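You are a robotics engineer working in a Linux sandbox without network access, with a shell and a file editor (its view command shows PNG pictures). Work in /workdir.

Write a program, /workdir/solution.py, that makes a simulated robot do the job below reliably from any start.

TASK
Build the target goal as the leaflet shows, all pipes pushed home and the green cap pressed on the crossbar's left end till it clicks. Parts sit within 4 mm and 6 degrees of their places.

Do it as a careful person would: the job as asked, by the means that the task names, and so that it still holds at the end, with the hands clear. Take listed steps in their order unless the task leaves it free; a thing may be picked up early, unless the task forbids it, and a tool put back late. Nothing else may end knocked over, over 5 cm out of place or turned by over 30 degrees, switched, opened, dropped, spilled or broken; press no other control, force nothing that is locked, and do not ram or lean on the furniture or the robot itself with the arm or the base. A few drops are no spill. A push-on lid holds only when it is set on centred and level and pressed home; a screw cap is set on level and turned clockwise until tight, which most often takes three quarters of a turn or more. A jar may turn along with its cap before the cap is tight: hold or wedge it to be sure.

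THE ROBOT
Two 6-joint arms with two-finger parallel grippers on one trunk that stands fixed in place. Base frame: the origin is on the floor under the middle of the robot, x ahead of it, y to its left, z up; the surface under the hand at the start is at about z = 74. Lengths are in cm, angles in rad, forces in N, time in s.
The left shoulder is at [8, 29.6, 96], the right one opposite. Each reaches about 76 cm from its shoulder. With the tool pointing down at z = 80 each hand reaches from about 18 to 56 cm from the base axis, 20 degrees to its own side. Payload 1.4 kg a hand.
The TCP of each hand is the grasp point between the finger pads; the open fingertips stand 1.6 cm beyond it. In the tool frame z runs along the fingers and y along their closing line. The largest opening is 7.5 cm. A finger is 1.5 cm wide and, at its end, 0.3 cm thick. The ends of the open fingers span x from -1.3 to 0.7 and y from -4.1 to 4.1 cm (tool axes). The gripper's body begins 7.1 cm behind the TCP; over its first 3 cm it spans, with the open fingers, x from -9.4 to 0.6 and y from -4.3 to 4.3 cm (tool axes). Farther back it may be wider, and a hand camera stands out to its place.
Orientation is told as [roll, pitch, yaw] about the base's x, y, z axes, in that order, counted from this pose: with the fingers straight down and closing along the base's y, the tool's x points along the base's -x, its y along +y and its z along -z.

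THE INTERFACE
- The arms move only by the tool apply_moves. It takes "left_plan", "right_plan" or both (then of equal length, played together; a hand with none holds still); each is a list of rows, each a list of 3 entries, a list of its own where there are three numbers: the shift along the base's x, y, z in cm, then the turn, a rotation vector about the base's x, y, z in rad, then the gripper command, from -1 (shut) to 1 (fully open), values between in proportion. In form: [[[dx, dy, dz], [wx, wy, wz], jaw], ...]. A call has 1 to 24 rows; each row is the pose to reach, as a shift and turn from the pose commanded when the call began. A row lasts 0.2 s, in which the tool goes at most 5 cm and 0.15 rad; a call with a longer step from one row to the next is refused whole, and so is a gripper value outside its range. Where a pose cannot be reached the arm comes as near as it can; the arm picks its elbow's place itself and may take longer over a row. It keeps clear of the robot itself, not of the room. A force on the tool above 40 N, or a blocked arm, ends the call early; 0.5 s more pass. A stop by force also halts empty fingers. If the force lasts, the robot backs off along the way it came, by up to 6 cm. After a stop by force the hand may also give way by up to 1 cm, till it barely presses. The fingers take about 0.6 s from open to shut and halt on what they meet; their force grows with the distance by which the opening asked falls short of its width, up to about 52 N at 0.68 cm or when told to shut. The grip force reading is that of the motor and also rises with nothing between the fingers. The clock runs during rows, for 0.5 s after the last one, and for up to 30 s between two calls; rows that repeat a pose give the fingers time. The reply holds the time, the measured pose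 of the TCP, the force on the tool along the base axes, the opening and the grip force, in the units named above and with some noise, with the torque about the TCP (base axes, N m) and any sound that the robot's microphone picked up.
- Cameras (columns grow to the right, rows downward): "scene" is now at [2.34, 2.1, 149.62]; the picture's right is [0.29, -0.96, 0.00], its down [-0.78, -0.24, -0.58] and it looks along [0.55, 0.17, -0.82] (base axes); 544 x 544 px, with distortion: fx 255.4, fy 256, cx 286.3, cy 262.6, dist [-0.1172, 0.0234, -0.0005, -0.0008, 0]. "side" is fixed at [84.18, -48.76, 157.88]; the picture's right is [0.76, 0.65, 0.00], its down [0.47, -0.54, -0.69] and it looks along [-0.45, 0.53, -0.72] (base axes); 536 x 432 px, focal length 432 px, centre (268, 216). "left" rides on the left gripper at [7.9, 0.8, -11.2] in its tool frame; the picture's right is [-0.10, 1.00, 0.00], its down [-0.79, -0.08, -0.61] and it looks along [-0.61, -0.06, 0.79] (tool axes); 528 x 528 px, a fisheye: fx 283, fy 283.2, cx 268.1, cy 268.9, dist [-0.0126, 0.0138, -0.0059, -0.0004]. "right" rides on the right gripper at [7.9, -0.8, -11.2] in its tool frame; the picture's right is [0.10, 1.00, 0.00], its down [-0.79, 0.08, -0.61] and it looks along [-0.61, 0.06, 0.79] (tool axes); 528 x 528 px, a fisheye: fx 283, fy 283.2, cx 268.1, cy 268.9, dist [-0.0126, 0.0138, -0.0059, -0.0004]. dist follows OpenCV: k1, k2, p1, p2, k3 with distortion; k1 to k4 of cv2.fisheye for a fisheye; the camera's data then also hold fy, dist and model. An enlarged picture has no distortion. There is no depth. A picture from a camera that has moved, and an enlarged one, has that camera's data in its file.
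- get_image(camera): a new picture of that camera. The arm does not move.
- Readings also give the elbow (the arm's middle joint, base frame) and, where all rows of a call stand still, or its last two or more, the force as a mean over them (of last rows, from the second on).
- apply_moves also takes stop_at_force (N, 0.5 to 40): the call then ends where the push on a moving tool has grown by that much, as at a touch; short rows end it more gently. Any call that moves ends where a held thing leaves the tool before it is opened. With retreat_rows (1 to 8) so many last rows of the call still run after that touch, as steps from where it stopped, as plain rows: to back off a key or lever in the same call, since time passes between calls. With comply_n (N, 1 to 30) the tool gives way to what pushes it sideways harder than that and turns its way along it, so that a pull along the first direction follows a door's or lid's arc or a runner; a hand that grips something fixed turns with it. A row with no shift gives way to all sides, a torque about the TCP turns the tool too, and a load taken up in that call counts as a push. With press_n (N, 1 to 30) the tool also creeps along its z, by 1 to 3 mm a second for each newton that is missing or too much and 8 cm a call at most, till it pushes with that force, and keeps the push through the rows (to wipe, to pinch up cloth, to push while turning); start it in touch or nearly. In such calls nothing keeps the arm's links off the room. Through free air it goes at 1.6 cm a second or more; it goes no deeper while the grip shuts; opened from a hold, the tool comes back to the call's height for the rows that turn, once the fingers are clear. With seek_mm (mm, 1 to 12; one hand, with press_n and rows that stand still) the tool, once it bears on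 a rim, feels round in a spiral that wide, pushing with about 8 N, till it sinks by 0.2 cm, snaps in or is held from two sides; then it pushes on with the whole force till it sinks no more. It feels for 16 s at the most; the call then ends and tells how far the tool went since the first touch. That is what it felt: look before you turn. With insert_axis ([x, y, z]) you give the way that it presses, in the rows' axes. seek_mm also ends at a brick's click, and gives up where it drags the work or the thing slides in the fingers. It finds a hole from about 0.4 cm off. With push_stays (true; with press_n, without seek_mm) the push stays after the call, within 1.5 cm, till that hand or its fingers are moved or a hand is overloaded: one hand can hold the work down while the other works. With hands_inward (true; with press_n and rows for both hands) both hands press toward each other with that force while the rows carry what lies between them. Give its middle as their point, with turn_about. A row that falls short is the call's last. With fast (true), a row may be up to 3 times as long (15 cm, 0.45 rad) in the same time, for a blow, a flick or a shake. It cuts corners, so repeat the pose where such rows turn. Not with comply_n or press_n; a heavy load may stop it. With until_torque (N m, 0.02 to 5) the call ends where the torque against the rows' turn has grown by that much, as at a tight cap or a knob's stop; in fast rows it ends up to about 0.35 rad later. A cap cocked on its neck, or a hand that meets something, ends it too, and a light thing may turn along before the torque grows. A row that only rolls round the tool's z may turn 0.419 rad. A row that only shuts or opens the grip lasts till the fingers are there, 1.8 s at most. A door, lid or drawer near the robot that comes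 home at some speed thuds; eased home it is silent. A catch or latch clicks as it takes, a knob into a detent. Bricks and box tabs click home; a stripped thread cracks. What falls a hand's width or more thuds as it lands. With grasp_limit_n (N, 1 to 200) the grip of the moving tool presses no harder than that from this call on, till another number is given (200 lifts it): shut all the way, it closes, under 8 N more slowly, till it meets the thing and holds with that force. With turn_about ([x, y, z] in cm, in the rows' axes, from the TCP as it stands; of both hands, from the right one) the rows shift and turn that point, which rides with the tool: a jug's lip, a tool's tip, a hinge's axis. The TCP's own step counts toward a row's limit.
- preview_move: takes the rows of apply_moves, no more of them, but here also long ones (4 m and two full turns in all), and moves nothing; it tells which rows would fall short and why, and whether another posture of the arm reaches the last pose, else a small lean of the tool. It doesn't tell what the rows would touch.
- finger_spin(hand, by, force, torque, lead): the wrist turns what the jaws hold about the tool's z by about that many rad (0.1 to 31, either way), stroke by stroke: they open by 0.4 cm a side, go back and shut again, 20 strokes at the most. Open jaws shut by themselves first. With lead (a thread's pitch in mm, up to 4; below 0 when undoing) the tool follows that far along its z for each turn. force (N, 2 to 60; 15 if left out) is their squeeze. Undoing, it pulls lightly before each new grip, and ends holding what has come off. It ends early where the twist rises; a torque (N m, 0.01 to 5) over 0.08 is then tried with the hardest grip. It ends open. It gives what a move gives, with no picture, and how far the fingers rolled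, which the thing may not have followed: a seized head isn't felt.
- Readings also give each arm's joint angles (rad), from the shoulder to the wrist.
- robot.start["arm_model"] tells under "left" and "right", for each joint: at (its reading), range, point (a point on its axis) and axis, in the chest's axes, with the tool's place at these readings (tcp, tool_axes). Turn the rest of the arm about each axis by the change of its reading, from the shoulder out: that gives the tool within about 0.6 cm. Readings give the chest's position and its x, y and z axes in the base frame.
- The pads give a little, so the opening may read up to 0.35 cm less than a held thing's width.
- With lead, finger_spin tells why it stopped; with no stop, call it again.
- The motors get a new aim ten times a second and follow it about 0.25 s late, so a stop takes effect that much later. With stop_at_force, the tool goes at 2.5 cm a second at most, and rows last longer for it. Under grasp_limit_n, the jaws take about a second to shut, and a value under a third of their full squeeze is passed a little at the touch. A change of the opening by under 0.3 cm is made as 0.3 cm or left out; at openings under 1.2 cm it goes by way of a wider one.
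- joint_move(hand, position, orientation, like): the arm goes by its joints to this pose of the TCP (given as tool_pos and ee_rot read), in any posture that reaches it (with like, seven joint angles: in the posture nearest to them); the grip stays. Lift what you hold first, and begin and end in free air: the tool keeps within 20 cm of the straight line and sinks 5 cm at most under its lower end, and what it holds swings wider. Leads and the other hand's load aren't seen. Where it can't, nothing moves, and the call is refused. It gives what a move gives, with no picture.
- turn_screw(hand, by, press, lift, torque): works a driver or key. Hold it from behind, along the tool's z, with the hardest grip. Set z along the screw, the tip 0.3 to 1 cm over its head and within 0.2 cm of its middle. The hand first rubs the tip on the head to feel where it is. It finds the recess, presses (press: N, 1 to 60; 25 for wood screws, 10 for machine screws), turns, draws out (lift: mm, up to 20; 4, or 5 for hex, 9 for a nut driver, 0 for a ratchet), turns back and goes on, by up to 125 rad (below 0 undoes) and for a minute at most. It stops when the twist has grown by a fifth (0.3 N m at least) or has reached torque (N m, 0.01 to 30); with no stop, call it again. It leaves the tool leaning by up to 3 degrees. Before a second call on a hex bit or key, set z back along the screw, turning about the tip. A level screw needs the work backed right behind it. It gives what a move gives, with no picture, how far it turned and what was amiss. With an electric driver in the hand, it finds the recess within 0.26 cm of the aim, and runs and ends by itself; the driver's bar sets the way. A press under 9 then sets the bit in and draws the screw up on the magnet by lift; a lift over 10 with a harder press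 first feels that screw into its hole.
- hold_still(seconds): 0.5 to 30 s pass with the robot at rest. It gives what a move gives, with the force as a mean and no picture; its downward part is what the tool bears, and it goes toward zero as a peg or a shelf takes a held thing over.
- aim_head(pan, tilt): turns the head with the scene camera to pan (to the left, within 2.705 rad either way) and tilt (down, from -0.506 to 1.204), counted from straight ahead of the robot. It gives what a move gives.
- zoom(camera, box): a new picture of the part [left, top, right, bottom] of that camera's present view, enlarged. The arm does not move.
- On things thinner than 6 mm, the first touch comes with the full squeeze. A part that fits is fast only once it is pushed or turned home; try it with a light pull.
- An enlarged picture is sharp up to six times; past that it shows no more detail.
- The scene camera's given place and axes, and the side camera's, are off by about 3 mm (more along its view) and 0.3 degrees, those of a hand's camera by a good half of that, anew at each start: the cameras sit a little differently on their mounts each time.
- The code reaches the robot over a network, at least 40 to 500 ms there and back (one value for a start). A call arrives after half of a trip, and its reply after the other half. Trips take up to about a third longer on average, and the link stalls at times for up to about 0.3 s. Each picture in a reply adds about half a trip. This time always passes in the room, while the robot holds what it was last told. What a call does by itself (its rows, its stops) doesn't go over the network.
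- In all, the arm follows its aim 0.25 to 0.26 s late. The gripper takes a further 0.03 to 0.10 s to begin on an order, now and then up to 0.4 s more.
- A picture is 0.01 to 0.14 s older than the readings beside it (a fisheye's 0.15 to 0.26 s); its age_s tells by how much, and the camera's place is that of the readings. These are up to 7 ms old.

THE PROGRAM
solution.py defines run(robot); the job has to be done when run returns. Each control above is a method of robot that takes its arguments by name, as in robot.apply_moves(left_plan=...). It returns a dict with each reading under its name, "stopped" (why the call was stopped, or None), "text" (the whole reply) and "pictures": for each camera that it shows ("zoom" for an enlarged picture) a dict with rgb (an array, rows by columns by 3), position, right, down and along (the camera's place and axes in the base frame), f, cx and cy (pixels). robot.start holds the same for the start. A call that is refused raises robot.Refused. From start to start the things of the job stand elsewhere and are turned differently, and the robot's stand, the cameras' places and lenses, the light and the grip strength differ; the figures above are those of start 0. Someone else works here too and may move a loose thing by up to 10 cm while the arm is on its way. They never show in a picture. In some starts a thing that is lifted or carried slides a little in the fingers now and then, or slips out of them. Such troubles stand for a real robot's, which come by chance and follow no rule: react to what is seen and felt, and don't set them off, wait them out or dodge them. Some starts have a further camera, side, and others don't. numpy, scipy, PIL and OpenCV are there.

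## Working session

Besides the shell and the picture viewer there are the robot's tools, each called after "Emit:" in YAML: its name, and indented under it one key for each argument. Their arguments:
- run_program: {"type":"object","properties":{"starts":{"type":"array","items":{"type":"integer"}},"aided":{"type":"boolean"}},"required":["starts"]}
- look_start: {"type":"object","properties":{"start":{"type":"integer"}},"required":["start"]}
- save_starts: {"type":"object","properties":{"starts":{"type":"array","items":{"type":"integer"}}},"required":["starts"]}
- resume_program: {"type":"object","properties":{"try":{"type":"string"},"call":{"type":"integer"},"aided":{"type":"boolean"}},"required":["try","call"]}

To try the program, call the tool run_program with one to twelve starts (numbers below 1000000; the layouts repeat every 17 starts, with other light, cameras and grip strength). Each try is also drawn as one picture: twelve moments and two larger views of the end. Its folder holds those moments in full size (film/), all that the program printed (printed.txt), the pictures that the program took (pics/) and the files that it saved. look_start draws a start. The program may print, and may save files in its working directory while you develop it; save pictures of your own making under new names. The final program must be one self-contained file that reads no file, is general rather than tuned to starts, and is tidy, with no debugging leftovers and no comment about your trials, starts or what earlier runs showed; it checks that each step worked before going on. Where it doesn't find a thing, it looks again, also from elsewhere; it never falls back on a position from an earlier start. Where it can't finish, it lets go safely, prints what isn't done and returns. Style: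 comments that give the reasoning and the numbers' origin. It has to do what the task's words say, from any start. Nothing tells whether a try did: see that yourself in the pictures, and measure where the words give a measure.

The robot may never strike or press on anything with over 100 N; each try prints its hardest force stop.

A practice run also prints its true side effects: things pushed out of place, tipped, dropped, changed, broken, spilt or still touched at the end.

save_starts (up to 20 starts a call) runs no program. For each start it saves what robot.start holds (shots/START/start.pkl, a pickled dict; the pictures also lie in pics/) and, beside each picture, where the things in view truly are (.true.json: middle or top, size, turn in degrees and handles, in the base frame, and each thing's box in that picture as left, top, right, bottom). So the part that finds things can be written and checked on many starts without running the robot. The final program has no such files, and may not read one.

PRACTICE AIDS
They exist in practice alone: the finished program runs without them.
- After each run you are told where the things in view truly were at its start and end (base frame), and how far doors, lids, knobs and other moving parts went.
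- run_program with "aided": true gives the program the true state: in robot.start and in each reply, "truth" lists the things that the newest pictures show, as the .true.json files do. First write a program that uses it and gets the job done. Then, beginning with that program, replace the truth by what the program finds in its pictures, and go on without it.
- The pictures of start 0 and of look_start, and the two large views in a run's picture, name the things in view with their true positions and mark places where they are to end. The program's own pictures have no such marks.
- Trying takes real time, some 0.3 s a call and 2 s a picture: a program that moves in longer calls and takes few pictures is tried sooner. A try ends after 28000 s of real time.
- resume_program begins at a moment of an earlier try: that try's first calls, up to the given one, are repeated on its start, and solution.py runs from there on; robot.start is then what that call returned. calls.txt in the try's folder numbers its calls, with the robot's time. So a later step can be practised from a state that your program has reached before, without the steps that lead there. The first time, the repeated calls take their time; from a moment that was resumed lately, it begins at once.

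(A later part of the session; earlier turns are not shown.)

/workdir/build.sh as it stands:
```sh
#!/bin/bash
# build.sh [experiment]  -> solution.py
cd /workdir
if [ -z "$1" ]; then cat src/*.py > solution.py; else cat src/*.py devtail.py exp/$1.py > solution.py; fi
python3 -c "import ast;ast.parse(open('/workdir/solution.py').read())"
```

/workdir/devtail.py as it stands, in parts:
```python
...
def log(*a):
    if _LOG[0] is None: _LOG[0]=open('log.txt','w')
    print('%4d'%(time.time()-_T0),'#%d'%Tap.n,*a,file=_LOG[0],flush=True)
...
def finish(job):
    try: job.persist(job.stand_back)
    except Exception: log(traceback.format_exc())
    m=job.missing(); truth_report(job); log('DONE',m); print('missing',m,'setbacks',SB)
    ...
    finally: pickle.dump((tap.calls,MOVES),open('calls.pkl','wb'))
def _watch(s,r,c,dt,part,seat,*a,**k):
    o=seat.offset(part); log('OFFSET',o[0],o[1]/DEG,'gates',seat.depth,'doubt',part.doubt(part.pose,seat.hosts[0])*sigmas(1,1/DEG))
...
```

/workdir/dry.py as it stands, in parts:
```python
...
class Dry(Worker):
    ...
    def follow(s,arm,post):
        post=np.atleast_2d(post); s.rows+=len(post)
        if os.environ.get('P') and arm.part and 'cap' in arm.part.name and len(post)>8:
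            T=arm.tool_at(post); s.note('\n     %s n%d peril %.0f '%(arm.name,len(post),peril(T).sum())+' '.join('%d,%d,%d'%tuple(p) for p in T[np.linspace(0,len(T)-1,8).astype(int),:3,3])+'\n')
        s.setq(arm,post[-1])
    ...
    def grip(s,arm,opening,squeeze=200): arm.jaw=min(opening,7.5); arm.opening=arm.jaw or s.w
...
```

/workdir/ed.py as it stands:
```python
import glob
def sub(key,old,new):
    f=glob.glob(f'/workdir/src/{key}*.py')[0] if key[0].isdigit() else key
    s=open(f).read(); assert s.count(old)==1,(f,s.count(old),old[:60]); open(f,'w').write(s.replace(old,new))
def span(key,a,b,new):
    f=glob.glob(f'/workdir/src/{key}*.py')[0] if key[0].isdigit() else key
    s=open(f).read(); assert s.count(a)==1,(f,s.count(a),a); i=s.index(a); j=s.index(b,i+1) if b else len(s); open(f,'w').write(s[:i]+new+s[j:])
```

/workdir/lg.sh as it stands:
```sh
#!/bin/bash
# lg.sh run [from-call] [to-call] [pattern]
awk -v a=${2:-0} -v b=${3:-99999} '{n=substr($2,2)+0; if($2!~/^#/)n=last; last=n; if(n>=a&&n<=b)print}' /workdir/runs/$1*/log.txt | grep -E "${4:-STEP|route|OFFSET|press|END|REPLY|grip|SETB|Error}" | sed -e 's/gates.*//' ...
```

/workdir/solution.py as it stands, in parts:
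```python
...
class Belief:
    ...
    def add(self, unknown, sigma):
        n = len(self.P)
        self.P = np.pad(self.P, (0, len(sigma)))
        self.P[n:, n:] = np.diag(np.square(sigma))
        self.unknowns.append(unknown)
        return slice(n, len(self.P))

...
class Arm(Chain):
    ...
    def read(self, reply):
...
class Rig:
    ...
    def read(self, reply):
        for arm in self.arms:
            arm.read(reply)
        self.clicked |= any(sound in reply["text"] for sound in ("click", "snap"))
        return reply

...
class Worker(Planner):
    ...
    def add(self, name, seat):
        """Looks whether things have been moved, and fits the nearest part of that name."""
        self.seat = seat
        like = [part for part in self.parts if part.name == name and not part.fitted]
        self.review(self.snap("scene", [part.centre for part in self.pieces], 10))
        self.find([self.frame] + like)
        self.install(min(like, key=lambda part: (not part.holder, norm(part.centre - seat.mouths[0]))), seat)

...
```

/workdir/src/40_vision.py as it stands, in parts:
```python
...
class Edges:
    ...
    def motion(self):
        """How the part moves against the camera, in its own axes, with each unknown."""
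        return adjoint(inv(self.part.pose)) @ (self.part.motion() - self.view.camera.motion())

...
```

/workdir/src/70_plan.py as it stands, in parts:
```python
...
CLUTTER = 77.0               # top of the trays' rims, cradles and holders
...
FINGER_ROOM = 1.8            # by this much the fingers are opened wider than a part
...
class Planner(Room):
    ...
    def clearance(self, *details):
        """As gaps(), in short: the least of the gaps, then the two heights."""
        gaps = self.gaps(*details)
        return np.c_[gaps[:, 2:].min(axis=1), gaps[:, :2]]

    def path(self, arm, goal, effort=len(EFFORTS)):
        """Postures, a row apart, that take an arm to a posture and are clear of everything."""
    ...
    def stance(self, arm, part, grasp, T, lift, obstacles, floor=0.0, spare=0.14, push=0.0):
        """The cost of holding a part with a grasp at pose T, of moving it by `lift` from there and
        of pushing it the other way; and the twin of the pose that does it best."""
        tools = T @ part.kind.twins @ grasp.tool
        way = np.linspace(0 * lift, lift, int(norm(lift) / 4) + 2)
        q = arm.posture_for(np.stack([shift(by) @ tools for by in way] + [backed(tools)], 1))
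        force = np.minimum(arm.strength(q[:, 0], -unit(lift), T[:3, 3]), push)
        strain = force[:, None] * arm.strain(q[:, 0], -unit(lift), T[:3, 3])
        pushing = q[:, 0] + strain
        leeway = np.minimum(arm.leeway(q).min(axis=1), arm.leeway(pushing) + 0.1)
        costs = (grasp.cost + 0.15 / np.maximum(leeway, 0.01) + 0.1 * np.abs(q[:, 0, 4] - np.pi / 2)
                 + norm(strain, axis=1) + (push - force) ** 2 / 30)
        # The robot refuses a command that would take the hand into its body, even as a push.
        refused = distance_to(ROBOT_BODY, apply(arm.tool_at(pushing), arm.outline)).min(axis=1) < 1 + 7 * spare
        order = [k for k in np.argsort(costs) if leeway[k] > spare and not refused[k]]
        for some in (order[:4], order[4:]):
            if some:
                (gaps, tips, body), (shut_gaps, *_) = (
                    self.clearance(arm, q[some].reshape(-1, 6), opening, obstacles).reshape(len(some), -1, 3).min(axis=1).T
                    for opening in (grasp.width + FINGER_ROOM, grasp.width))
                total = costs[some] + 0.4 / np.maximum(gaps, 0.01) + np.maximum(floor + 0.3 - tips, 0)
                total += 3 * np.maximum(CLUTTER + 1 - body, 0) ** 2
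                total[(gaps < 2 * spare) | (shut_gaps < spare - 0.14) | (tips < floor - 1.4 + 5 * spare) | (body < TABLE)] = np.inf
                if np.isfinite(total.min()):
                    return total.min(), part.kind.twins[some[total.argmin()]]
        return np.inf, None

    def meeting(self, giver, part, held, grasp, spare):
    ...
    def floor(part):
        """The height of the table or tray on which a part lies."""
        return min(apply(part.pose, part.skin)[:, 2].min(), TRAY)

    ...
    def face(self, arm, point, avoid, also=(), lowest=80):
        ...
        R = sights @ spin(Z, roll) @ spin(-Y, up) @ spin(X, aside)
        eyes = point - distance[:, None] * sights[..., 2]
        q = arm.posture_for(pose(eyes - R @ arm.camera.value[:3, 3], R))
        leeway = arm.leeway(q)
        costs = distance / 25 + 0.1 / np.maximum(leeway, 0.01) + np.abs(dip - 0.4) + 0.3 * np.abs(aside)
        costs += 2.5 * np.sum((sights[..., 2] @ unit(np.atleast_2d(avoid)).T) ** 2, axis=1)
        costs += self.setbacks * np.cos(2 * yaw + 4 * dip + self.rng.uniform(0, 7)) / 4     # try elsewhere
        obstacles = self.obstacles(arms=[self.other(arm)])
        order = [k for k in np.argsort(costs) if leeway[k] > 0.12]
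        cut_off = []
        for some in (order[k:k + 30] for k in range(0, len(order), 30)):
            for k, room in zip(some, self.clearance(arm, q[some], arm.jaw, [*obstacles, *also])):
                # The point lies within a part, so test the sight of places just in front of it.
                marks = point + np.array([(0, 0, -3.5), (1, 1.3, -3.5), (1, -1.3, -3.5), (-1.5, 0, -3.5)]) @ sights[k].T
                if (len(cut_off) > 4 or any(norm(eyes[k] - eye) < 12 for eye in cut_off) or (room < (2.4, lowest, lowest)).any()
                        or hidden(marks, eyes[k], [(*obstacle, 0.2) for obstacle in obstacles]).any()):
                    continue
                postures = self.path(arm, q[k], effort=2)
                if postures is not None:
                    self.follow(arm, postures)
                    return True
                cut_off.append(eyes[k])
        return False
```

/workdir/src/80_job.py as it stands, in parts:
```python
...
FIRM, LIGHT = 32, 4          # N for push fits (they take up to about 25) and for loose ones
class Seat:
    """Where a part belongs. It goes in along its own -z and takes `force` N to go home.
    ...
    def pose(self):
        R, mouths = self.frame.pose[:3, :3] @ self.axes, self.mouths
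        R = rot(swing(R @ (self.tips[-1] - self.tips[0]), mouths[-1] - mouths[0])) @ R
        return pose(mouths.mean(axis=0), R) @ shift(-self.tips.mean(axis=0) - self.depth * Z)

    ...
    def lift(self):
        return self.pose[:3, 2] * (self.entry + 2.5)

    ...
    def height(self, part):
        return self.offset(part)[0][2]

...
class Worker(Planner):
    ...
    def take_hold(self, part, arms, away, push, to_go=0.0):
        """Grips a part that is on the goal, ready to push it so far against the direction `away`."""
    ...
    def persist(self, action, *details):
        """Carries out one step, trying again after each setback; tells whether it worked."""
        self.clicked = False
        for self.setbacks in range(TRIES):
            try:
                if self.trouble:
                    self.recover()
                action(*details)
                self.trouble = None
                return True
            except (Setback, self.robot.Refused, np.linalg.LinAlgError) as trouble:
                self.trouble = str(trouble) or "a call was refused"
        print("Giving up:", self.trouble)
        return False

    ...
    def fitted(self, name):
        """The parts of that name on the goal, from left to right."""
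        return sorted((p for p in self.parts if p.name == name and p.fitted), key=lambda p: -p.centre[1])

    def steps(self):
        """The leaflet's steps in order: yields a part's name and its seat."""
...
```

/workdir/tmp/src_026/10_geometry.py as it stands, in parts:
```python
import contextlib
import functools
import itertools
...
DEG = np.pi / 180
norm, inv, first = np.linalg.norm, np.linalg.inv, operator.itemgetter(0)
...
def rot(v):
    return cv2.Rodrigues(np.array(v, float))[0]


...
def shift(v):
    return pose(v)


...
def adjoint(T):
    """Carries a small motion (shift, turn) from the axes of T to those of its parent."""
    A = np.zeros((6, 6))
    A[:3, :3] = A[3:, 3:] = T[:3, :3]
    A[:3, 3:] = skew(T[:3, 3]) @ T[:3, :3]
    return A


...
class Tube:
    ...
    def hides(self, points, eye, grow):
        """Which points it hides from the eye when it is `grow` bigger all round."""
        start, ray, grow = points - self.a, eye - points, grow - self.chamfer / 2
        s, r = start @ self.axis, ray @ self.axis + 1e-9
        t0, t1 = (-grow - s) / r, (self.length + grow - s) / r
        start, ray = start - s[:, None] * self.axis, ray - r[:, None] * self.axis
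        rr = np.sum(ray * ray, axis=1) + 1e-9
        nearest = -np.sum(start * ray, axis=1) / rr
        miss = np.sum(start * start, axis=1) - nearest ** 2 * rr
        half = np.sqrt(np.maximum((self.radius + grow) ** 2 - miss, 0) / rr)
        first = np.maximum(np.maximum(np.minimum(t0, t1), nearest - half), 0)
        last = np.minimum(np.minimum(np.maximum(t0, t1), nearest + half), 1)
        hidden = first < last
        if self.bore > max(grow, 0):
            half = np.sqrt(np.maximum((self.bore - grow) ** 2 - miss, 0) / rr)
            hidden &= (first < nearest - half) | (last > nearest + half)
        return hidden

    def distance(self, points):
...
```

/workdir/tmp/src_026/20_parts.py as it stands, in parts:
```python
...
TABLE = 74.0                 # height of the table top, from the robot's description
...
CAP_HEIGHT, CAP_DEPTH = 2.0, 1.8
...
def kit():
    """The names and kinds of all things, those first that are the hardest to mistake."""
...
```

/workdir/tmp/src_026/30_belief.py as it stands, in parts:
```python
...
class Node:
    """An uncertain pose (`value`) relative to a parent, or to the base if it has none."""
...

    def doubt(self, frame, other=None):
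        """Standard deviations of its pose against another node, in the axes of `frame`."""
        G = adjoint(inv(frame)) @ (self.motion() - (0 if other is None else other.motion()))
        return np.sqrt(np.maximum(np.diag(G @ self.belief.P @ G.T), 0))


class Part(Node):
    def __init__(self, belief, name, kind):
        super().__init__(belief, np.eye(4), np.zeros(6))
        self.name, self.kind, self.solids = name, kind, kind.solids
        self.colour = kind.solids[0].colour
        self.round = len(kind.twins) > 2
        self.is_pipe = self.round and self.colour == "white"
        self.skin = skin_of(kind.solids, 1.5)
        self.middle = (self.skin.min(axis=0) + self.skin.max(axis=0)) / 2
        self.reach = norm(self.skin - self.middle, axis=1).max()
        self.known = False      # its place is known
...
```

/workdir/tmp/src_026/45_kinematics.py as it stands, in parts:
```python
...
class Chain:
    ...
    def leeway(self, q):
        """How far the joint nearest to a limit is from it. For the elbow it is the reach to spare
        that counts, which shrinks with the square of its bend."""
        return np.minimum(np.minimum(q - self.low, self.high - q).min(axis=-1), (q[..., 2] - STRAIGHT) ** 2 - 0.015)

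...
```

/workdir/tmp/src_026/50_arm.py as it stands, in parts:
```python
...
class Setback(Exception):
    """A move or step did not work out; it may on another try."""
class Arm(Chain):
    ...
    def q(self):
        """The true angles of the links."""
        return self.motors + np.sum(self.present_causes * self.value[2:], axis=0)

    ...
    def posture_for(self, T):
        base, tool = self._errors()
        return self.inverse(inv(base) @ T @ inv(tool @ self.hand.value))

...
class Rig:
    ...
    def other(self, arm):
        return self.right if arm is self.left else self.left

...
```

```bash
cd /workdir && cat > exp/g2.py <<'E'
DROPS=[1.0,0.75,1.0]
def experiment(robot,job,tag):
    for p,(n,k) in zip(job.parts,kit()): p.kind=k
    def travel(arm,goal):
        post=job.path(arm,goal)
        if post is None: raise Setback('no path')
        if DROPS and arm.part and arm is job.left and sys._getframe(1).f_code.co_name=='insert':
            job.follow(arm,post[:max(2,int(len(post)*DROPS.pop(0)))]); log('DROP',arm.part.centre,arm.part.pose[:3,2])
            job.grip(arm,5); arm.jaw=0; raise Setback('test drop')
        job.follow(arm,post)
    job.travel=travel
    for i,(name,seat) in enumerate(job.steps()):
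        if i<tag: continue
        log('STEP',i,name)
        job.persist(job.add,name,seat)
    finish(job)
E
./build.sh g2
```

```text
(no output)
```

Emit:
resume_program:
  try: "026_start78"
  call: 830
  aided: true

```text
start 78: the program ran to its end; ended at 2143 s after 207 calls; force stops 0; side effects: none; picture: runs/035_start78/film.png
truly, at the start (base frame, cm): goal frame middle [46.0, -6.0, 76.9], turned -96.0 degrees; long pipe middle [37.5, 23.1, 76.9], turned -90.0 degrees; short pipe middle [56.0, 23.2, 76.9], turned -90.0 degrees; post pad middle [32.5, 34.3, 80.1], turned 24.0 degrees; tee fitting middle [31.8, -28.0, 77.3], turned -90.0 degrees; slip cap middle [44.7, -28.4, 75.7], turned 167.0 degrees; long pipe middle [37.5, 17.6, 76.9], turned -90.0 degrees; short pipe middle [56.0, 17.7, 76.9], turned -90.0 degrees; post pad middle [42.4, 34.8, 80.1], turned 175.0 degrees; tee fitting middle [39.3, -28.0, 77.3], turned -90.0 degrees; slip cap middle [50.2, -32.4, 75.7], turned 180.0 degrees; net panel middle [44.8, -43.5, 78.6], turned 0.0 degrees; yellow target middle [44.8, -36.5, 78.4], turned -90.0 degrees; blue target middle [54.8, -36.5, 80.4], turned -90.0 degrees; orange target middle [34.8, -36.5, 78.4], turned -90.0 degrees; crossbar middle [45.9, 28.7, 76.9], turned -90.0 degrees
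truly, at the end (base frame, cm): goal frame middle [46.0, -6.0, 76.9], turned -96.0 degrees; long pipe middle [38.8, -17.8, 85.4], turned 72.0 degrees; short pipe middle [50.8, -19.0, 83.4], turned -169.0 degrees; post pad middle [38.9, -17.8, 85.4], turned -85.0 degrees; tee fitting middle [38.8, -17.7, 94.2], turned -95.0 degrees; slip cap middle [53.2, 5.9, 89.2], turned 129.0 degrees; long pipe middle [41.2, 7.1, 85.4], turned 130.0 degrees; post pad middle [41.2, 7.1, 85.4], turned 112.0 degrees; tee fitting middle [41.0, 7.2, 94.2], turned -95.0 degrees; slip cap middle [50.8, -19.0, 89.2], turned -79.0 degrees; net panel middle [52.0, -6.6, 83.9], turned 84.0 degrees; yellow target middle [46.2, 0.8, 78.2], turned -96.0 degrees; blue target middle [45.5, -6.0, 80.2], turned -96.0 degrees; orange target middle [44.8, -12.7, 78.2], turned 84.0 degrees; crossbar middle [39.8, -5.4, 95.3], turned -5.0 degrees; end cap middle [41.3, 10.6, 95.3], turned 175.0 degrees
missing [] setbacks [864, 889, 914, 923, 935]
```

```bash
cd /workdir; W=190 ./lg.sh 035 829 2400 "STEP|route|SETB|LOST|grip|search|REPLY|DROP|Error" | head -70
```

```text
#830 STEP 15 green cap
#831 route green cap [ 60.34 -26.66 75.36] pick right at[-0.5 0. 1.8] z[ 0.5 0. -0.9] x[-0.9 0. -0.5] w2.8 1.3s
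#841 grip right (0, 200) 2.76 53.9
#843 route green cap [ 60.54 -26.59 79.8 ] put 0.9s
#849 grip right (4.56,) 4.56 0.1
#850 route green cap [31.62 -6.25 74.93] pick left at[-0.6 0. 2. ] z[ 0.6 0. -0.8] x[-0.8 0. -0.6] w2.8 1.6s
#858 grip left (0, 200) 2.73 53.3
#860 route green cap [31.83 -6.1 79.39] fit 0.8s
#863 DROP [42.13 16.01 94.82] [0.1 0.99 0. ]
#864 grip left (5,) 5.03 0.0
#864 SETBACK test drop
#865 grip left (0, 200) 0.0 41.0
#865 LOST green cap [42.1 16.01 94.83]
#866 grip left (1.8,) 1.8 0.0
#873 search green cap True [ 34.91 -15.13 75.62] z [-0.77 0.64 -0. ] [0.89 0.89 0.89 0.76 0.89 0.82 0.79 0.78 0.8 0. 0. 0. 0. 0. 0. 0.89] 1s
#873 route green cap [ 34.91 -15.13 75.62] pick left at[0.4 0. 1.9] z[-0.7 0. -0.7] x[-0.7 0. 0.7] w2.8 1.4s
#884 grip left (0, 200) 2.73 54.1
#886 route green cap [ 35.18 -15.01 79.6 ] fit 0.8s
#888 DROP [39.25 16.45 82.52] [-0.05 0.99 0.12]
#889 grip left (5,) 5.03 0.1
#889 SETBACK test drop
#890 grip left (0, 200) 0.0 38.2
#890 LOST green cap [39.26 16.45 82.52]
#891 grip left (1.8,) 1.8 0.1
#898 search green cap True [36.79 22. 75.68] z [ 0.74 -0.67 -0. ] [0.82 0.61 0.67 0.76 0.89 0.84 0.76 0.89 0.81 0. 0. 0. 0. 0. 0. 0.89] 1s
#898 route green cap [36.79 22. 75.68] pick left at[-0.8 0. 1. ] z[ 1. 0. -0.] x[-0. 0. -1.] w2.8 1.4s
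#909 grip left (0, 200) 2.76 54.1
#911 route green cap [36.84 21.95 80.32] fit 0.8s
#913 DROP [42.03 15.87 94.98] [0.1 1. 0.01]
#914 REPLY ['heard: thud'] None
#914 grip left (5,) 4.96 0.0
#914 SETBACK test drop
#915 grip left (0, 200) 0.0 32.4
#915 LOST green cap [42.02 15.87 94.98]
#916 grip left (1.8,) 1.8 0.1
#923 search green cap False [42.02 15.87 94.98] z [0.1 1. 0.01] [0.29 0. 0. 0. 0. 0. 0. 0. 0. 0. 0. 0. 0. 0. 0. ] 1s
#923 search green cap True [47.31 4.05 74.93] z [-0.13 -0.99 -0. ] [0.38 0. 0. 0. 0.19 0. 0. 0. 0. 0. 0. 0. 0. 0. 0. 0.38] 1s
#923 LOST green cap [47.31 4.05 74.93]
#923 SETBACK no way to bring the green cap to its place
#927 search green cap False [47.31 4.05 74.93] z [-0.13 -0.99 -0. ] [0.29 0. 0. 0. 0. 0. 0. 0. 0. 0. 0. 0. 0. 0. 0. ] 1s
#927 search green cap False [47.31 4.05 74.93] z [-0.13 -0.99 -0. ] [0 0 0 0 0 0 0 0 0 0 0 0 0 0 0] 1s
#931 search green cap True [48.24 9.48 75.82] z [-0.78 0.63 0. ] [0.64 0.61 0. 0. 0. 0. 0. 0. 0. 0. 0. 0.61] 1s
#931 route green cap [48.24 9.48 75.82] pick left at[0.5 0. 1.8] z[-0.9 0. -0.5] x[-0.5 0. 0.9] w2.8 1.6s
#935 SETBACK the green cap is the other way round
#936 route green cap [47.76 9.03 75.17] pick left at[-0.7 0. 0.4] z[0.9 0. 0.5] x[ 0.5 0. -0.9] w2.8 2.8s
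#936 route green cap [47.76 9.03 75.17] pick left at[-0.7 0. 0.4] z[0.9 0. 0.5] x[ 0.5 0. -0.9] w2.8 4.3s
#944 grip left (0, 200) 2.71 54.1
#946 route green cap [47.24 7.69 79.53] pass at[-0.2 0. 2. ] z[ 0. 0. -1.] x[-1. 0. 0.] w2.8 2.6s
#967 grip right (0, 200) 2.73 54.0
#968 grip left (4.51,) 4.53 0.1
#972 route green cap [29.14 -3.21 97.84] put 1.0s
#977 grip right (4.53,) 4.53 0.0
#978 route green cap [31.59 -6.37 75.03] pick left at[-0.7 0. 2.2] z[ 0.6 0. -0.8] x[-0.8 0. -0.6] w2.8 1.5s
#991 grip left (0, 200) 2.75 53.9
#993 route green cap [31.38 -6.38 79.3 ] fit 0.8s
#1004 grip right (0, 200) 2.75 54.0
#1022 REPLY ['heard: snap'] None
#1027 grip left (4.55,) 4.54 0.0
#1031 grip right (4.55,) 4.54 0.1
```

```bash
cd /workdir && awk 'length>118{print FILENAME":"FNR": "length": "$0}' src/*.py; ./build.sh; python3 -m pyflakes solution.py 2>&1 | head; python3 - <<'E'
import ast,re
s=open('solution.py').read(); t=ast.parse(s)
names=set()
for n in ast.walk(t):
    if isinstance(n,(ast.FunctionDef,ast.ClassDef)): names.add(n.name)
    if isinstance(n,ast.Name) and isinstance(n.ctx,ast.Store): names.add(n.id)
    if isinstance(n,ast.Attribute) and isinstance(n.ctx,ast.Store): names.add(n.attr)
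print([n for n in names if len(re.findall(r'\b'+n+r'\b',s))<2])
E
ls runs/035*/ | grep -v ov_; cat runs/035*/printed.txt
```

```text
src/40_vision.py:237: 119:             result[:, some] = like[inside[:, some]] * ramp(shade[inside[:, some]] - shade[outside[:, some]], 0.05, 0.3)
src/70_plan.py:183: 123:                     self.clearance(arm, q[some].reshape(-1, 6), opening, obstacles).reshape(len(some), -1, 3).min(axis=1).T
src/70_plan.py:187: 131:                 total[(gaps < 2 * spare) | (shut_gaps < spare - 0.14) | (tips < floor - 1.4 + 5 * spare) | (body < TABLE)] = np.inf
src/70_plan.py:265: 132:                 costs[0, i], twin = self.stance(arm, part, grasp, part.pose, self.lift(part), obstacles, self.floor(part), spare(0))
src/70_plan.py:268: 123:                 costs[i, 1], twin = self.stance(arm, part, grasp, seat.pose, seat.lift, obstacles, 0, spare(i), seat.force)
src/70_plan.py:339: 120:                 marks = point + np.array([(0, 0, -3.5), (1, 1.3, -3.5), (1, -1.3, -3.5), (-1.5, 0, -3.5)]) @ sights[k].T
src/70_plan.py:340: 128:                 if (len(cut_off) > 4 or any(norm(eyes[k] - eye) < 12 for eye in cut_off) or (room < (2.4, lowest, lowest)).any()
src/80_job.py:126: 119:         rings = np.array([apply(cap.pose, dome_expected * CAP_HEIGHT * Z + r * ROUND[:, :3, 0]) for r in (0.85, 1.28)])
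src/80_job.py:241: 122:         step = np.clip(min(options[1:])[1], np.minimum(arm.low + 0.04 - arm.q, 0), np.maximum(arm.high - 0.04 - arm.q, 0))
src/80_job.py:305: 122:             ready = height < 0.8 and max(norm(misses, axis=1).max() / seat.play, norm(tilt) / (2 * DEG)) < 1 + attempt / 8
src/80_job.py:388: 131:             self.take_hold(part, [arm for arm in self.arms if arm.name in seat.hands], axis, seat.force, max(seat.height(part), 0))
src/80_job.py:394: 120:             far, near = (arm.posture_for(shift(seat.lift + by * axis) @ seat.pose @ inv(part.value)) for by in (1.5, 0))
src/80_job.py:571: 135:         yield "green cap", Seat(frame, [(fitted("crossbar")[0], origin, origin)], CAP_DEPTH, FIRM, 0.08, rot(-X * np.pi / 2), ["left"])
python3.13: No module named pyflakes
['__len__', 'doubt', 'run']
calls.pkl
calls.txt
film
film.png
log.txt
pics
printed.txt
solution.py
solution_used.py
start.pkl
missing [] setbacks [864, 889, 914, 923, 935]
```

```bash
cd /workdir && cat > tmp/e.py <<'E'
from ed import *
sub('10','import contextlib\n','''"""Builds the target goal of the leaflet with two soft arms and three cameras.

The leaflet's order: short pipes into the frame's back sockets, the net over them, the black caps,
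the three targets, long pipes into the front sockets, the pads, the tees, the crossbar through both
tees from the right, and the green cap onto its left end.

The fits are within a millimetre, but the arms' readings are a centimetre or two off. So the edges
of models of the parts are fitted to the pictures, and one filter learns from them both where the
parts are and how each arm errs. Every part goes the same way: it is found, picked up, passed to
the other hand or set down for a new grasp if need be, lined up while the other hand's camera
watches from the side, pushed home, let go and inspected. After a setback the program takes stock,
looks for whatever has gone astray and tries the step again.
"""

import contextlib
''')
sub('10','''        first = np.maximum(np.maximum(np.minimum(t0, t1), nearest - half), 0)
        last = np.minimum(np.minimum(np.maximum(t0, t1), nearest + half), 1)
        hidden = first < last
        if self.bore > max(grow, 0):
            half = np.sqrt(np.maximum((self.bore - grow) ** 2 - miss, 0) / rr)
            hidden &= (first < nearest - half) | (last > nearest + half)
        return hidden
''','''        enters = np.maximum(np.maximum(np.minimum(t0, t1), nearest - half), 0)
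        leaves = np.minimum(np.minimum(np.maximum(t0, t1), nearest + half), 1)
        blocked = enters < leaves
        if self.bore > max(grow, 0):
            half = np.sqrt(np.maximum((self.bore - grow) ** 2 - miss, 0) / rr)
            blocked &= (enters < nearest - half) | (leaves > nearest + half)
        return blocked
''')
span('30','''
    def doubt(self''','''

class Part(''','')
sub('devtail.py','def _watch(','''def _doubt(self, frame, other=None):
    G = adjoint(inv(frame)) @ (self.motion() - (0 if other is None else other.motion()))
    return np.sqrt(np.maximum(np.diag(G @ self.belief.P @ G.T), 0))
Node.doubt=_doubt
def _watch(''')
span('70','''        for some in (order[:4], order[4:]):''','''        return np.inf, None
''','''        for some in filter(None, (order[:4], order[4:])):
            wide, shut = (self.clearance(arm, q[some].reshape(-1, 6), grasp.width + extra, obstacles)
                          .reshape(len(some), -1, 3).min(axis=1) for extra in (FINGER_ROOM, 0))
            gaps, tips, body = wide.T
            total = costs[some] + 0.4 / np.maximum(gaps, 0.01) + np.maximum(floor + 0.3 - tips, 0)
            total += 3 * np.maximum(CLUTTER + 1 - body, 0) ** 2
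            total[(gaps < 2 * spare) | (shut[:, 0] < spare - 0.14)] = np.inf
            total[(tips < floor - 1.4 + 5 * spare) | (body < TABLE)] = np.inf
            if np.isfinite(total.min()):
                return total.min(), part.kind.twins[some[total.argmin()]]
''')
sub('70','''self.stance(arm, part, grasp, part.pose, self.lift(part), obstacles, self.floor(part), spare(0))''','''self.stance(arm, part, grasp, part.pose, self.lift(part), obstacles,
                                                self.floor(part), spare(0))''')
sub('70','''self.stance(arm, part, grasp, seat.pose, seat.lift, obstacles, 0, spare(i), seat.force)''','''self.stance(arm, part, grasp, seat.pose, seat.lift, obstacles,
                                                spare=spare(i), push=seat.force)''')
span('70','''                # The point lies within a part, so''','''                postures = self.path(arm, q[k], effort=2)''','''                hopeless = len(cut_off) > 4 or any(norm(eyes[k] - eye) < 12 for eye in cut_off)
                if (hopeless or (room < (2.4, lowest, lowest)).any()
                        or hidden(point + marks @ sights[k].T, eyes[k], blockers).any()):
                    continue
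''')
sub('70','''        order = [k for k in np.argsort(costs) if leeway[k] > 0.12]
''','''        blockers = [(*obstacle, 0.2) for obstacle in obstacles]
        # The point lies within a part, so it is places just in front of it that have to be in sight.
        marks = np.array([(0, 0, -3.5), (1, 1.3, -3.5), (1, -1.3, -3.5), (-1.5, 0, -3.5)])
        order = [k for k in np.argsort(costs) if leeway[k] > 0.12]
''')
sub('80','''        step = np.clip(min(options[1:])[1], np.minimum(arm.low + 0.04 - arm.q, 0), np.maximum(arm.high - 0.04 - arm.q, 0))
''','''        _, step = min(options[1:])
        step = np.clip(step, np.minimum(arm.low + 0.04 - arm.q, 0), np.maximum(arm.high - 0.04 - arm.q, 0))
''')
sub('80','''            ready = height < 0.8 and max(norm(misses, axis=1).max() / seat.play, norm(tilt) / (2 * DEG)) < 1 + attempt / 8
''','''            error = max(norm(misses, axis=1).max() / seat.play, norm(tilt) / (2 * DEG))
            ready = height < 0.8 and error < 1 + attempt / 8
''')
sub('80','''            self.take_hold(part, [arm for arm in self.arms if arm.name in seat.hands], axis, seat.force, max(seat.height(part), 0))
''','''            hands = [arm for arm in self.arms if arm.name in seat.hands]
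            self.take_hold(part, hands, axis, seat.force, max(seat.height(part), 0))
''')
sub('80','''            far, near = (arm.posture_for(shift(seat.lift + by * axis) @ seat.pose @ inv(part.value)) for by in (1.5, 0))
''','''            tool = shift(seat.lift) @ seat.pose @ inv(part.value)
            far, near = arm.posture_for(shift(1.5 * axis) @ tool), arm.posture_for(tool)
''')
sub('80','''        yield "green cap", Seat(frame, [(fitted("crossbar")[0], origin, origin)], CAP_DEPTH, FIRM, 0.08, rot(-X * np.pi / 2), ["left"])
''','''        free_end = (fitted("crossbar")[0], origin, origin)
        yield "green cap", Seat(frame, [free_end], CAP_DEPTH, FIRM, 0.08, along.T, ["left"])
''')
sub('80','''            except (Setback, self.robot.Refused, np.linalg.LinAlgError) as trouble:''','''            except (Setback, self.robot.Refused, ValueError) as trouble:     # the last from a degenerate fit''')
E
python3 - < tmp/e.py; ./build.sh f1; awk 'length>120{print FILENAME":"FNR": "length": "$0}' src/*.py; python3 -c "
import numpy as np; print(issubclass(np.linalg.LinAlgError,ValueError))"; time python3 - 3 < dry.py | cut -c1-600
```

```text
True
3 0s:R 18/67 | 1s:pickL pass fit 19/85 | 2n:R 19/89 | 3b:R 19/86 | 4b:R 19/86 | 5y:R 33/73 | 6o:R 25/61 | 7b:R 25/52 | 8l:L 18/77 | 9l:R 33/56 | 10p:L 18/80 | 11p:R 19/85 | 12t:R 19/70 | 13t:R 19/72 | 14c:R [s39 a26] 19/80 [s37 a11] 19/80 | 15g:pickR pass fit NO69/66 GAP[4.0, 4.0, 4.0] lee0.80/0.17 zl[ 0.5 -0.2 -0.9] zr[ 0.3  0.8 -0.5]
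real	0m41.554s
user	0m41.366s
sys	0m0.143s
```

Emit:
run_program:
  starts: [103,104,105,107,108,111,114,117]

```text
start 103: the program ran to its end; ended at 2173 s after 1146 calls; force stops 0; side effects: none; picture: runs/036_start103/film.png
truly, at the start (base frame, cm): goal frame middle [45.8, -0.6, 76.9], turned -83.0 degrees; long pipe middle [32.4, 27.4, 76.9], turned -91.0 degrees; short pipe middle [50.9, 27.1, 76.9], turned -91.0 degrees; post pad middle [48.4, 45.8, 79.5], turned -2.0 degrees; tee fitting middle [26.8, -23.0, 77.3], turned -90.0 degrees; slip cap middle [45.6, -29.8, 75.7], turned 162.0 degrees; long pipe middle [32.3, 21.9, 76.9], turned -91.0 degrees; short pipe middle [50.8, 21.6, 76.9], turned -91.0 degrees; post pad middle [32.0, 39.2, 80.1], turned -34.0 degrees; tee fitting middle [34.3, -23.0, 77.3], turned -90.0 degrees; slip cap middle [47.3, -23.0, 75.7], turned -90.0 degrees; net panel middle [43.9, -45.5, 78.0], turned -175.0 degrees; yellow target middle [39.8, -31.5, 78.4], turned -90.0 degrees; blue target middle [49.8, -31.5, 80.4], turned -90.0 degrees; orange target middle [29.8, -31.5, 78.4], turned -90.0 degrees; crossbar middle [41.0, 32.8, 76.9], turned -91.0 degrees
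truly, at the end (base frame, cm): goal frame middle [45.8, -0.6, 76.9], turned -83.0 degrees; long pipe middle [41.4, -13.9, 85.4], turned -85.0 degrees; short pipe middle [53.4, -12.2, 83.4], turned -71.0 degrees; post pad middle [41.3, -13.8, 85.4], turned -69.0 degrees; tee fitting middle [41.4, -13.9, 94.2], turned 97.0 degrees; slip cap middle [53.4, -12.2, 89.2], turned -38.0 degrees; long pipe middle [38.3, 11.0, 85.4], turned -165.0 degrees; short pipe middle [50.2, 12.5, 83.4], turned 148.0 degrees; post pad middle [38.3, 11.0, 85.4], turned -122.0 degrees; tee fitting middle [38.3, 10.9, 94.2], turned -82.0 degrees; slip cap middle [50.2, 12.6, 89.2], turned -2.0 degrees; net panel middle [51.8, 0.2, 83.9], turned -83.0 degrees; yellow target middle [44.4, 6.0, 78.2], turned -83.0 degrees; blue target middle [45.3, -0.7, 80.2], turned -83.0 degrees; orange target middle [46.1, -7.5, 78.2], turned 97.0 degrees; crossbar middle [39.8, -1.7, 95.4], turned 7.0 degrees
missing [] setbacks [288]

start 104: the program ran to its end; ended at 2188 s after 1054 calls; force stops 0; side effects: none; picture: runs/036_start104/film.png
truly, at the start (base frame, cm): goal frame middle [38.0, -0.7, 76.9], turned -99.0 degrees; long pipe middle [30.8, 27.0, 76.9], turned -92.0 degrees; short pipe middle [49.3, 26.4, 76.9], turned -92.0 degrees; post pad middle [34.5, 38.7, 80.1], turned 68.0 degrees; tee fitting middle [26.8, -23.0, 77.3], turned -90.0 degrees; slip cap middle [41.3, -23.0, 75.7], turned -90.0 degrees; long pipe middle [30.6, 21.5, 76.9], turned -92.0 degrees; short pipe middle [49.1, 20.9, 76.9], turned -92.0 degrees; post pad middle [49.6, 47.0, 79.5], turned -164.0 degrees; tee fitting middle [34.3, -23.0, 77.3], turned -90.0 degrees; slip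 cap middle [46.2, -25.4, 75.7], turned -54.0 degrees; net panel middle [40.6, -45.5, 78.0], turned -3.0 degrees; yellow target middle [39.8, -31.5, 78.4], turned -90.0 degrees; blue target middle [49.8, -31.5, 80.4], turned -90.0 degrees; orange target middle [29.8, -31.5, 78.4], turned -90.0 degrees; crossbar middle [39.4, 32.2, 76.9], turned -92.0 degrees
truly, at the end (base frame, cm): goal frame middle [38.0, -0.7, 76.9], turned -99.0 degrees; long pipe middle [30.1, -12.0, 85.4], turned 163.0 degrees; short pipe middle [41.9, -14.0, 83.4], turned -20.0 degrees; post pad middle [34.2, 12.6, 85.4], turned -35.0 degrees; tee fitting middle [30.0, -12.0, 94.2], turned -100.0 degrees; slip cap middle [46.0, 10.7, 89.2], turned -78.0 degrees; long pipe middle [34.1, 12.6, 85.4], turned -72.0 degrees; short pipe middle [46.0, 10.7, 83.4], turned 146.0 degrees; post pad middle [30.1, -12.0, 85.4], turned 124.0 degrees; tee fitting middle [34.1, 12.7, 94.2], turned -99.0 degrees; slip cap middle [42.0, -14.0, 89.2], turned 10.0 degrees; net panel middle [43.9, -1.7, 83.9], turned 81.0 degrees; yellow target middle [38.6, 6.1, 78.2], turned -100.0 degrees; blue target middle [37.5, -0.6, 80.2], turned -99.0 degrees; orange target middle [36.4, -7.4, 78.2], turned 81.0 degrees; crossbar middle [32.1, 0.2, 95.3], turned 170.0 degrees
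missing [] setbacks [687]

start 105: the program ran to its end; ended at 2084 s after 1099 calls; force stops 0; side effects: none; picture: runs/036_start105/film.png
truly, at the start (base frame, cm): goal frame middle [46.4, -9.9, 76.9], turned -108.0 degrees; long pipe middle [36.3, 17.6, 76.9], turned -90.0 degrees; short pipe middle [54.8, 17.6, 76.9], turned -90.0 degrees; post pad middle [39.0, 34.7, 79.5], turned 74.0 degrees; tee fitting middle [31.8, -33.0, 77.3], turned -90.0 degrees; slip cap middle [46.9, -35.1, 75.7], turned -125.0 degrees; long pipe middle [36.3, 12.1, 76.9], turned -90.0 degrees; short pipe middle [54.8, 12.1, 76.9], turned -90.0 degrees; post pad middle [29.2, 35.0, 79.5], turned -122.0 degrees; tee fitting middle [39.3, -33.0, 77.3], turned -90.0 degrees; slip cap middle [52.3, -33.0, 75.7], turned -90.0 degrees; net panel middle [50.9, -56.2, 78.0], turned 0.0 degrees; yellow target middle [44.8, -41.5, 78.4], turned -90.0 degrees; blue target middle [54.8, -41.5, 80.4], turned -90.0 degrees; orange target middle [34.8, -41.5, 78.4], turned -90.0 degrees; crossbar middle [44.8, 23.1, 76.9], turned -90.0 degrees
truly, at the end (base frame, cm): goal frame middle [46.3, -9.9, 76.9], turned -108.0 degrees; long pipe middle [36.8, -20.0, 85.4], turned 44.0 degrees; short pipe middle [48.3, -23.6, 83.4], turned 62.0 degrees; post pad middle [44.3, 3.8, 85.4], turned 39.0 degrees; tee fitting middle [36.8, -20.0, 94.2], turned 73.0 degrees; slip cap middle [48.3, -23.6, 89.2], turned -73.0 degrees; long pipe middle [44.3, 3.9, 85.4], turned -17.0 degrees; short pipe middle [55.8, 0.2, 83.4], turned 91.0 degrees; post pad middle [36.9, -20.0, 85.4], turned -135.0 degrees; tee fitting middle [44.2, 3.9, 94.2], turned -107.0 degrees;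 slip cap middle [55.8, 0.3, 89.2], turned 2.0 degrees; net panel middle [52.1, -11.7, 83.9], turned 73.0 degrees; yellow target middle [47.9, -3.3, 78.2], turned -108.0 degrees; blue target middle [45.8, -9.8, 80.2], turned -108.0 degrees; orange target middle [43.8, -16.3, 78.2], turned 71.0 degrees; crossbar middle [40.5, -8.2, 95.3], turned -17.0 degrees
missing [] setbacks [954]

start 107: the program ran to its end; ended at 2087 s after 1129 calls; force stops 0; side effects: none; picture: runs/036_start107/film.png
truly, at the start (base frame, cm): goal frame middle [37.6, -4.9, 76.9], turned -82.0 degrees; long pipe middle [27.9, 23.0, 76.9], turned -88.0 degrees; short pipe middle [46.4, 23.7, 76.9], turned -88.0 degrees; post pad middle [24.0, 35.1, 80.1], turned -142.0 degrees; tee fitting middle [21.8, -28.0, 77.3], turned -90.0 degrees; slip cap middle [36.3, -28.0, 75.7], turned -90.0 degrees; long pipe middle [28.1, 17.5, 76.9], turned -88.0 degrees; short pipe middle [46.6, 18.2, 76.9], turned -88.0 degrees; post pad middle [43.1, 34.5, 80.1], turned -88.0 degrees; tee fitting middle [29.3, -28.0, 77.3], turned -90.0 degrees; slip cap middle [38.8, -32.3, 75.7], turned 7.0 degrees; net panel middle [36.2, -51.2, 78.0], turned -178.0 degrees; yellow target middle [34.8, -36.5, 78.4], turned -90.0 degrees; blue target middle [44.8, -36.5, 80.4], turned -90.0 degrees; orange target middle [24.8, -36.5, 78.4], turned -90.0 degrees; crossbar middle [36.2, 28.8, 76.9], turned -88.0 degrees
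truly, at the end (base frame, cm): goal frame middle [38.0, -5.0, 76.9], turned -81.0 degrees; long pipe middle [34.0, -18.4, 85.4], turned 31.0 degrees; short pipe middle [45.9, -16.3, 83.4], turned 66.0 degrees; post pad middle [29.9, 6.3, 85.4], turned 94.0 degrees; tee fitting middle [34.0, -18.5, 94.3], turned -82.0 degrees; slip cap middle [41.8, 8.3, 89.2], turned 15.0 degrees; long pipe middle [30.0, 6.3, 85.4], turned 59.0 degrees; short pipe middle [41.8, 8.3, 83.4], turned -3.0 degrees; post pad middle [34.1, -18.3, 85.4], turned -118.0 degrees; tee fitting middle [30.1, 6.3, 94.2], turned -80.0 degrees; slip cap middle [46.0, -16.3, 89.2], turned -4.0 degrees; net panel middle [43.9, -4.0, 83.9], turned -80.0 degrees; yellow target middle [36.3, 1.6, 78.2], turned 100.0 degrees; blue target middle [37.4, -5.1, 80.2], turned -81.0 degrees; orange target middle [38.6, -11.8, 78.2], turned 99.0 degrees; crossbar middle [32.0, -6.3, 95.4], turned 9.0 degrees
missing [] setbacks []

start 108: the program ran to its end; ended at 2797 s after 1425 calls; force stops 0; side effects: none; picture: runs/036_start108/film.png
truly, at the start (base frame, cm): goal frame middle [46.9, -5.8, 76.9], turned -92.0 degrees; long pipe middle [29.9, 22.2, 76.9], turned -90.0 degrees; short pipe middle [48.4, 22.4, 76.9], turned -90.0 degrees; post pad middle [41.5, 41.3, 79.5], turned 1.0 degrees; tee fitting middle [26.8, -28.0, 77.3], turned -90.0 degrees; slip cap middle [41.3, -28.0, 75.7], turned -90.0 degrees; long pipe middle [29.9, 16.7, 76.9], turned -90.0 degrees; short pipe middle [48.4, 16.9, 76.9], turned -90.0 degrees; post pad middle [40.3, 33.1, 80.1], turned 1.0 degrees; tee fitting middle [34.3, -28.0, 77.3], turned -90.0 degrees; slip cap middle [45.6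, -34.4, 75.7], turned 127.0 degrees; net panel middle [39.8, -43.5, 78.6], turned 0.0 degrees; yellow target middle [39.8, -36.5, 78.4], turned -90.0 degrees; blue target middle [49.8, -36.5, 80.4], turned -90.0 degrees; orange target middle [29.8, -36.5, 78.4], turned -90.0 degrees; crossbar middle [38.3, 27.8, 76.9], turned -90.0 degrees
truly, at the end (base frame, cm): goal frame middle [47.3, -5.7, 76.9], turned -94.0 degrees; long pipe middle [40.5, -17.8, 85.4], turned -99.0 degrees; short pipe middle [52.5, -18.5, 83.4], turned 58.0 degrees; post pad middle [40.4, -17.7, 85.4], turned -97.0 degrees; tee fitting middle [40.5, -17.8, 94.2], turned 87.0 degrees; slip cap middle [54.1, 6.4, 89.2], turned -117.0 degrees; long pipe middle [42.1, 7.2, 85.4], turned -176.0 degrees; short pipe middle [54.1, 6.4, 83.4], turned 137.0 degrees; post pad middle [42.1, 7.2, 85.4], turned -34.0 degrees; tee fitting middle [42.2, 7.1, 94.3], turned -93.0 degrees; slip cap middle [52.5, -18.6, 89.2], turned -66.0 degrees; net panel middle [53.3, -6.1, 83.9], turned 86.0 degrees; yellow target middle [47.2, 1.1, 78.2], turned -94.0 degrees; blue target middle [46.8, -5.6, 80.2], turned -94.0 degrees; orange target middle [46.3, -12.4, 78.2], turned 86.0 degrees; crossbar middle [41.3, -5.5, 95.4], turned -4.0 degrees
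missing [] setbacks [290, 606, 827, 937, 988, 1004, 1163, 1174, 1329, 1341]

start 111: the program ran to its end; ended at 2574 s after 1136 calls; force stops 0; side effects: none; picture: runs/036_start111/film.png
truly, at the start (base frame, cm): goal frame middle [55.1, -5.2, 76.9], turned -89.0 degrees; long pipe middle [42.9, 22.0, 76.9], turned -92.0 degrees; short pipe middle [61.4, 21.4, 76.9], turned -92.0 degrees; post pad middle [38.1, 32.9, 80.1], turned -110.0 degrees; tee fitting middle [36.8, -28.0, 77.3], turned -90.0 degrees; slip cap middle [52.6, -27.5, 75.7], turned -78.0 degrees; long pipe middle [42.8, 16.5, 76.9], turned -92.0 degrees; short pipe middle [61.2, 15.9, 76.9], turned -92.0 degrees; post pad middle [59.1, 40.7, 79.5], turned -88.0 degrees; tee fitting middle [44.3, -28.0, 77.3], turned -90.0 degrees; slip cap middle [54.2, -32.5, 75.7], turned -68.0 degrees; net panel middle [49.8, -43.5, 78.6], turned 0.0 degrees; yellow target middle [49.8, -36.5, 78.4], turned -90.0 degrees; blue target middle [59.8, -36.5, 80.4], turned -90.0 degrees; orange target middle [39.8, -36.5, 78.4], turned -90.0 degrees; crossbar middle [51.6, 27.2, 76.9], turned -92.0 degrees
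truly, at the end (base frame, cm): goal frame middle [55.1, -5.2, 76.9], turned -89.0 degrees; long pipe middle [49.2, -17.8, 85.4], turned 66.0 degrees; short pipe middle [61.3, -17.6, 83.4], turned -167.0 degrees; post pad middle [49.0, 7.3, 85.4], turned 154.0 degrees; tee fitting middle [48.9, 7.2, 94.2], turned -89.0 degrees; slip cap middle [60.9, 7.4, 89.2], turned -67.0 degrees; long pipe middle [48.9, 7.2, 85.4], turned 142.0 degrees; short pipe middle [60.9, 7.4, 83.4], turned 163.0 degrees; post pad middle [49.2, -17.7, 85.4], turned -147.0 degrees; tee fitting middle [49.0, -17.8, 94.2], turned -89.0 degrees; slip cap middle [61.3, -17.6, 89.2], turned -6.0 degrees; net panel middle [61.1, -5.1, 83.9], turned 91.0 degrees; yellow target middle [54.5, 1.6, 78.2], turned -89.0 degrees; blue target middle [54.6, -5.2, 80.2], turned -89.0 degrees; orange target middle [54.7, -12.0, 78.2], turned -89.0 degrees; crossbar middle [48.9, -5.5, 95.4], turned -180.0 degrees
missing [] setbacks [651]

start 114: the program ran to its end; ended at 2533 s after 1152 calls; force stops 0; side effects: none; picture: runs/036_start114/film.png
truly, at the start (base frame, cm): goal frame middle [53.6, 9.9, 76.9], turned -104.0 degrees; long pipe middle [36.6, 37.9, 76.9], turned -89.0 degrees; short pipe middle [55.1, 38.1, 76.9], turned -89.0 degrees; post pad middle [42.7, 57.4, 79.5], turned -167.0 degrees; tee fitting middle [31.8, -13.0, 77.3], turned -90.0 degrees; slip cap middle [45.7, -13.9, 75.7], turned 87.0 degrees; long pipe middle [36.6, 32.4, 76.9], turned -89.0 degrees; short pipe middle [55.1, 32.6, 76.9], turned -89.0 degrees; post pad middle [50.2, 57.1, 79.5], turned 171.0 degrees; tee fitting middle [39.3, -13.0, 77.3], turned -90.0 degrees; slip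 cap middle [52.3, -13.0, 75.7], turned -90.0 degrees; net panel middle [44.8, -28.5, 78.6], turned 0.0 degrees; yellow target middle [44.8, -21.5, 78.4], turned -90.0 degrees; blue target middle [54.8, -21.5, 80.4], turned -90.0 degrees; orange target middle [34.8, -21.5, 78.4], turned -90.0 degrees; crossbar middle [45.0, 43.5, 76.9], turned -89.0 degrees
truly, at the end (base frame, cm): goal frame middle [53.6, 9.9, 76.9], turned -104.0 degrees; long pipe middle [44.7, -0.6, 85.4], turned 128.0 degrees; short pipe middle [56.3, -3.7, 83.4], turned -161.0 degrees; post pad middle [44.7, -0.7, 85.4], turned 119.0 degrees; tee fitting middle [44.7, -0.6, 94.2], turned -104.0 degrees; slip cap middle [56.4, -3.8, 89.2], turned -44.0 degrees; long pipe middle [50.9, 23.5, 85.4], turned 17.0 degrees; short pipe middle [62.5, 20.5, 83.4], turned 15.0 degrees; post pad middle [51.0, 23.5, 85.4], turned 150.0 degrees; tee fitting middle [50.9, 23.5, 94.2], turned -104.0 degrees; slip cap middle [62.5, 20.5, 89.2], turned -45.0 degrees; net panel middle [59.4, 8.4, 83.9], turned 76.0 degrees; yellow target middle [54.8, 16.6, 78.2], turned -104.0 degrees; blue target middle [53.1, 10.0, 80.2], turned -104.0 degrees; orange target middle [51.4, 3.4, 78.2], turned -104.0 degrees; crossbar middle [47.7, 11.4, 95.3], turned 166.0 degrees
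missing [] setbacks [288, 300, 311, 381, 660, 1039]

start 117: the program ran to its end; ended at 2233 s after 1285 calls; force stops 0; side effects: none; picture: runs/036_start117/film.png
truly, at the start (base frame, cm): goal frame middle [44.0, -4.6, 76.9], turned -102.0 degrees; long pipe middle [26.3, 22.6, 76.9], turned -90.0 degrees; short pipe middle [44.8, 22.6, 76.9], turned -90.0 degrees; post pad middle [39.5, 40.4, 79.5], turned -161.0 degrees; tee fitting middle [21.8, -28.0, 77.3], turned -90.0 degrees; slip cap middle [36.3, -28.0, 75.7], turned -90.0 degrees; long pipe middle [26.3, 17.1, 76.9], turned -90.0 degrees; short pipe middle [44.8, 17.1, 76.9], turned -90.0 degrees; post pad middle [41.8, 33.5, 80.1], turned -90.0 degrees; tee fitting middle [29.3, -28.0, 77.3], turned -90.0 degrees; slip cap middle [42.3, -28.0, 75.7], turned -90.0 degrees; net panel middle [38.5, -52.9, 78.0], turned 1.0 degrees; yellow target middle [34.8, -36.5, 78.4], turned -90.0 degrees; blue target middle [44.8, -36.5, 80.4], turned -90.0 degrees; orange target middle [24.8, -36.5, 78.4], turned -90.0 degrees; crossbar middle [34.8, 28.1, 76.9], turned -90.0 degrees
truly, at the end (base frame, cm): goal frame middle [44.9, -5.3, 76.9], turned -98.0 degrees; long pipe middle [37.3, -16.8, 85.4], turned 38.0 degrees; short pipe middle [49.2, -18.4, 83.4], turned 71.0 degrees; post pad middle [37.3, -16.8, 85.4], turned 81.0 degrees; tee fitting middle [37.2, -16.8, 94.3], turned -99.0 degrees; slip cap middle [49.2, -18.4, 89.2], turned -32.0 degrees; long pipe middle [40.9, 7.9, 85.4], turned -165.0 degrees; short pipe middle [52.6, 6.3, 83.4], turned 148.0 degrees; post pad middle [40.8, 7.9, 85.4], turned -89.0 degrees; tee fitting middle [41.1, 7.9, 94.2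], turned -99.0 degrees; slip cap middle [52.6, 6.3, 89.2], turned -13.0 degrees; net panel middle [51.0, -6.0, 83.9], turned 82.0 degrees; yellow target middle [45.4, 1.5, 78.2], turned 82.0 degrees; blue target middle [44.4, -5.2, 80.2], turned -98.0 degrees; orange target middle [43.5, -11.9, 78.2], turned 81.0 degrees; crossbar middle [39.1, -4.6, 95.4], turned 171.0 degrees
missing [] setbacks [899]
```

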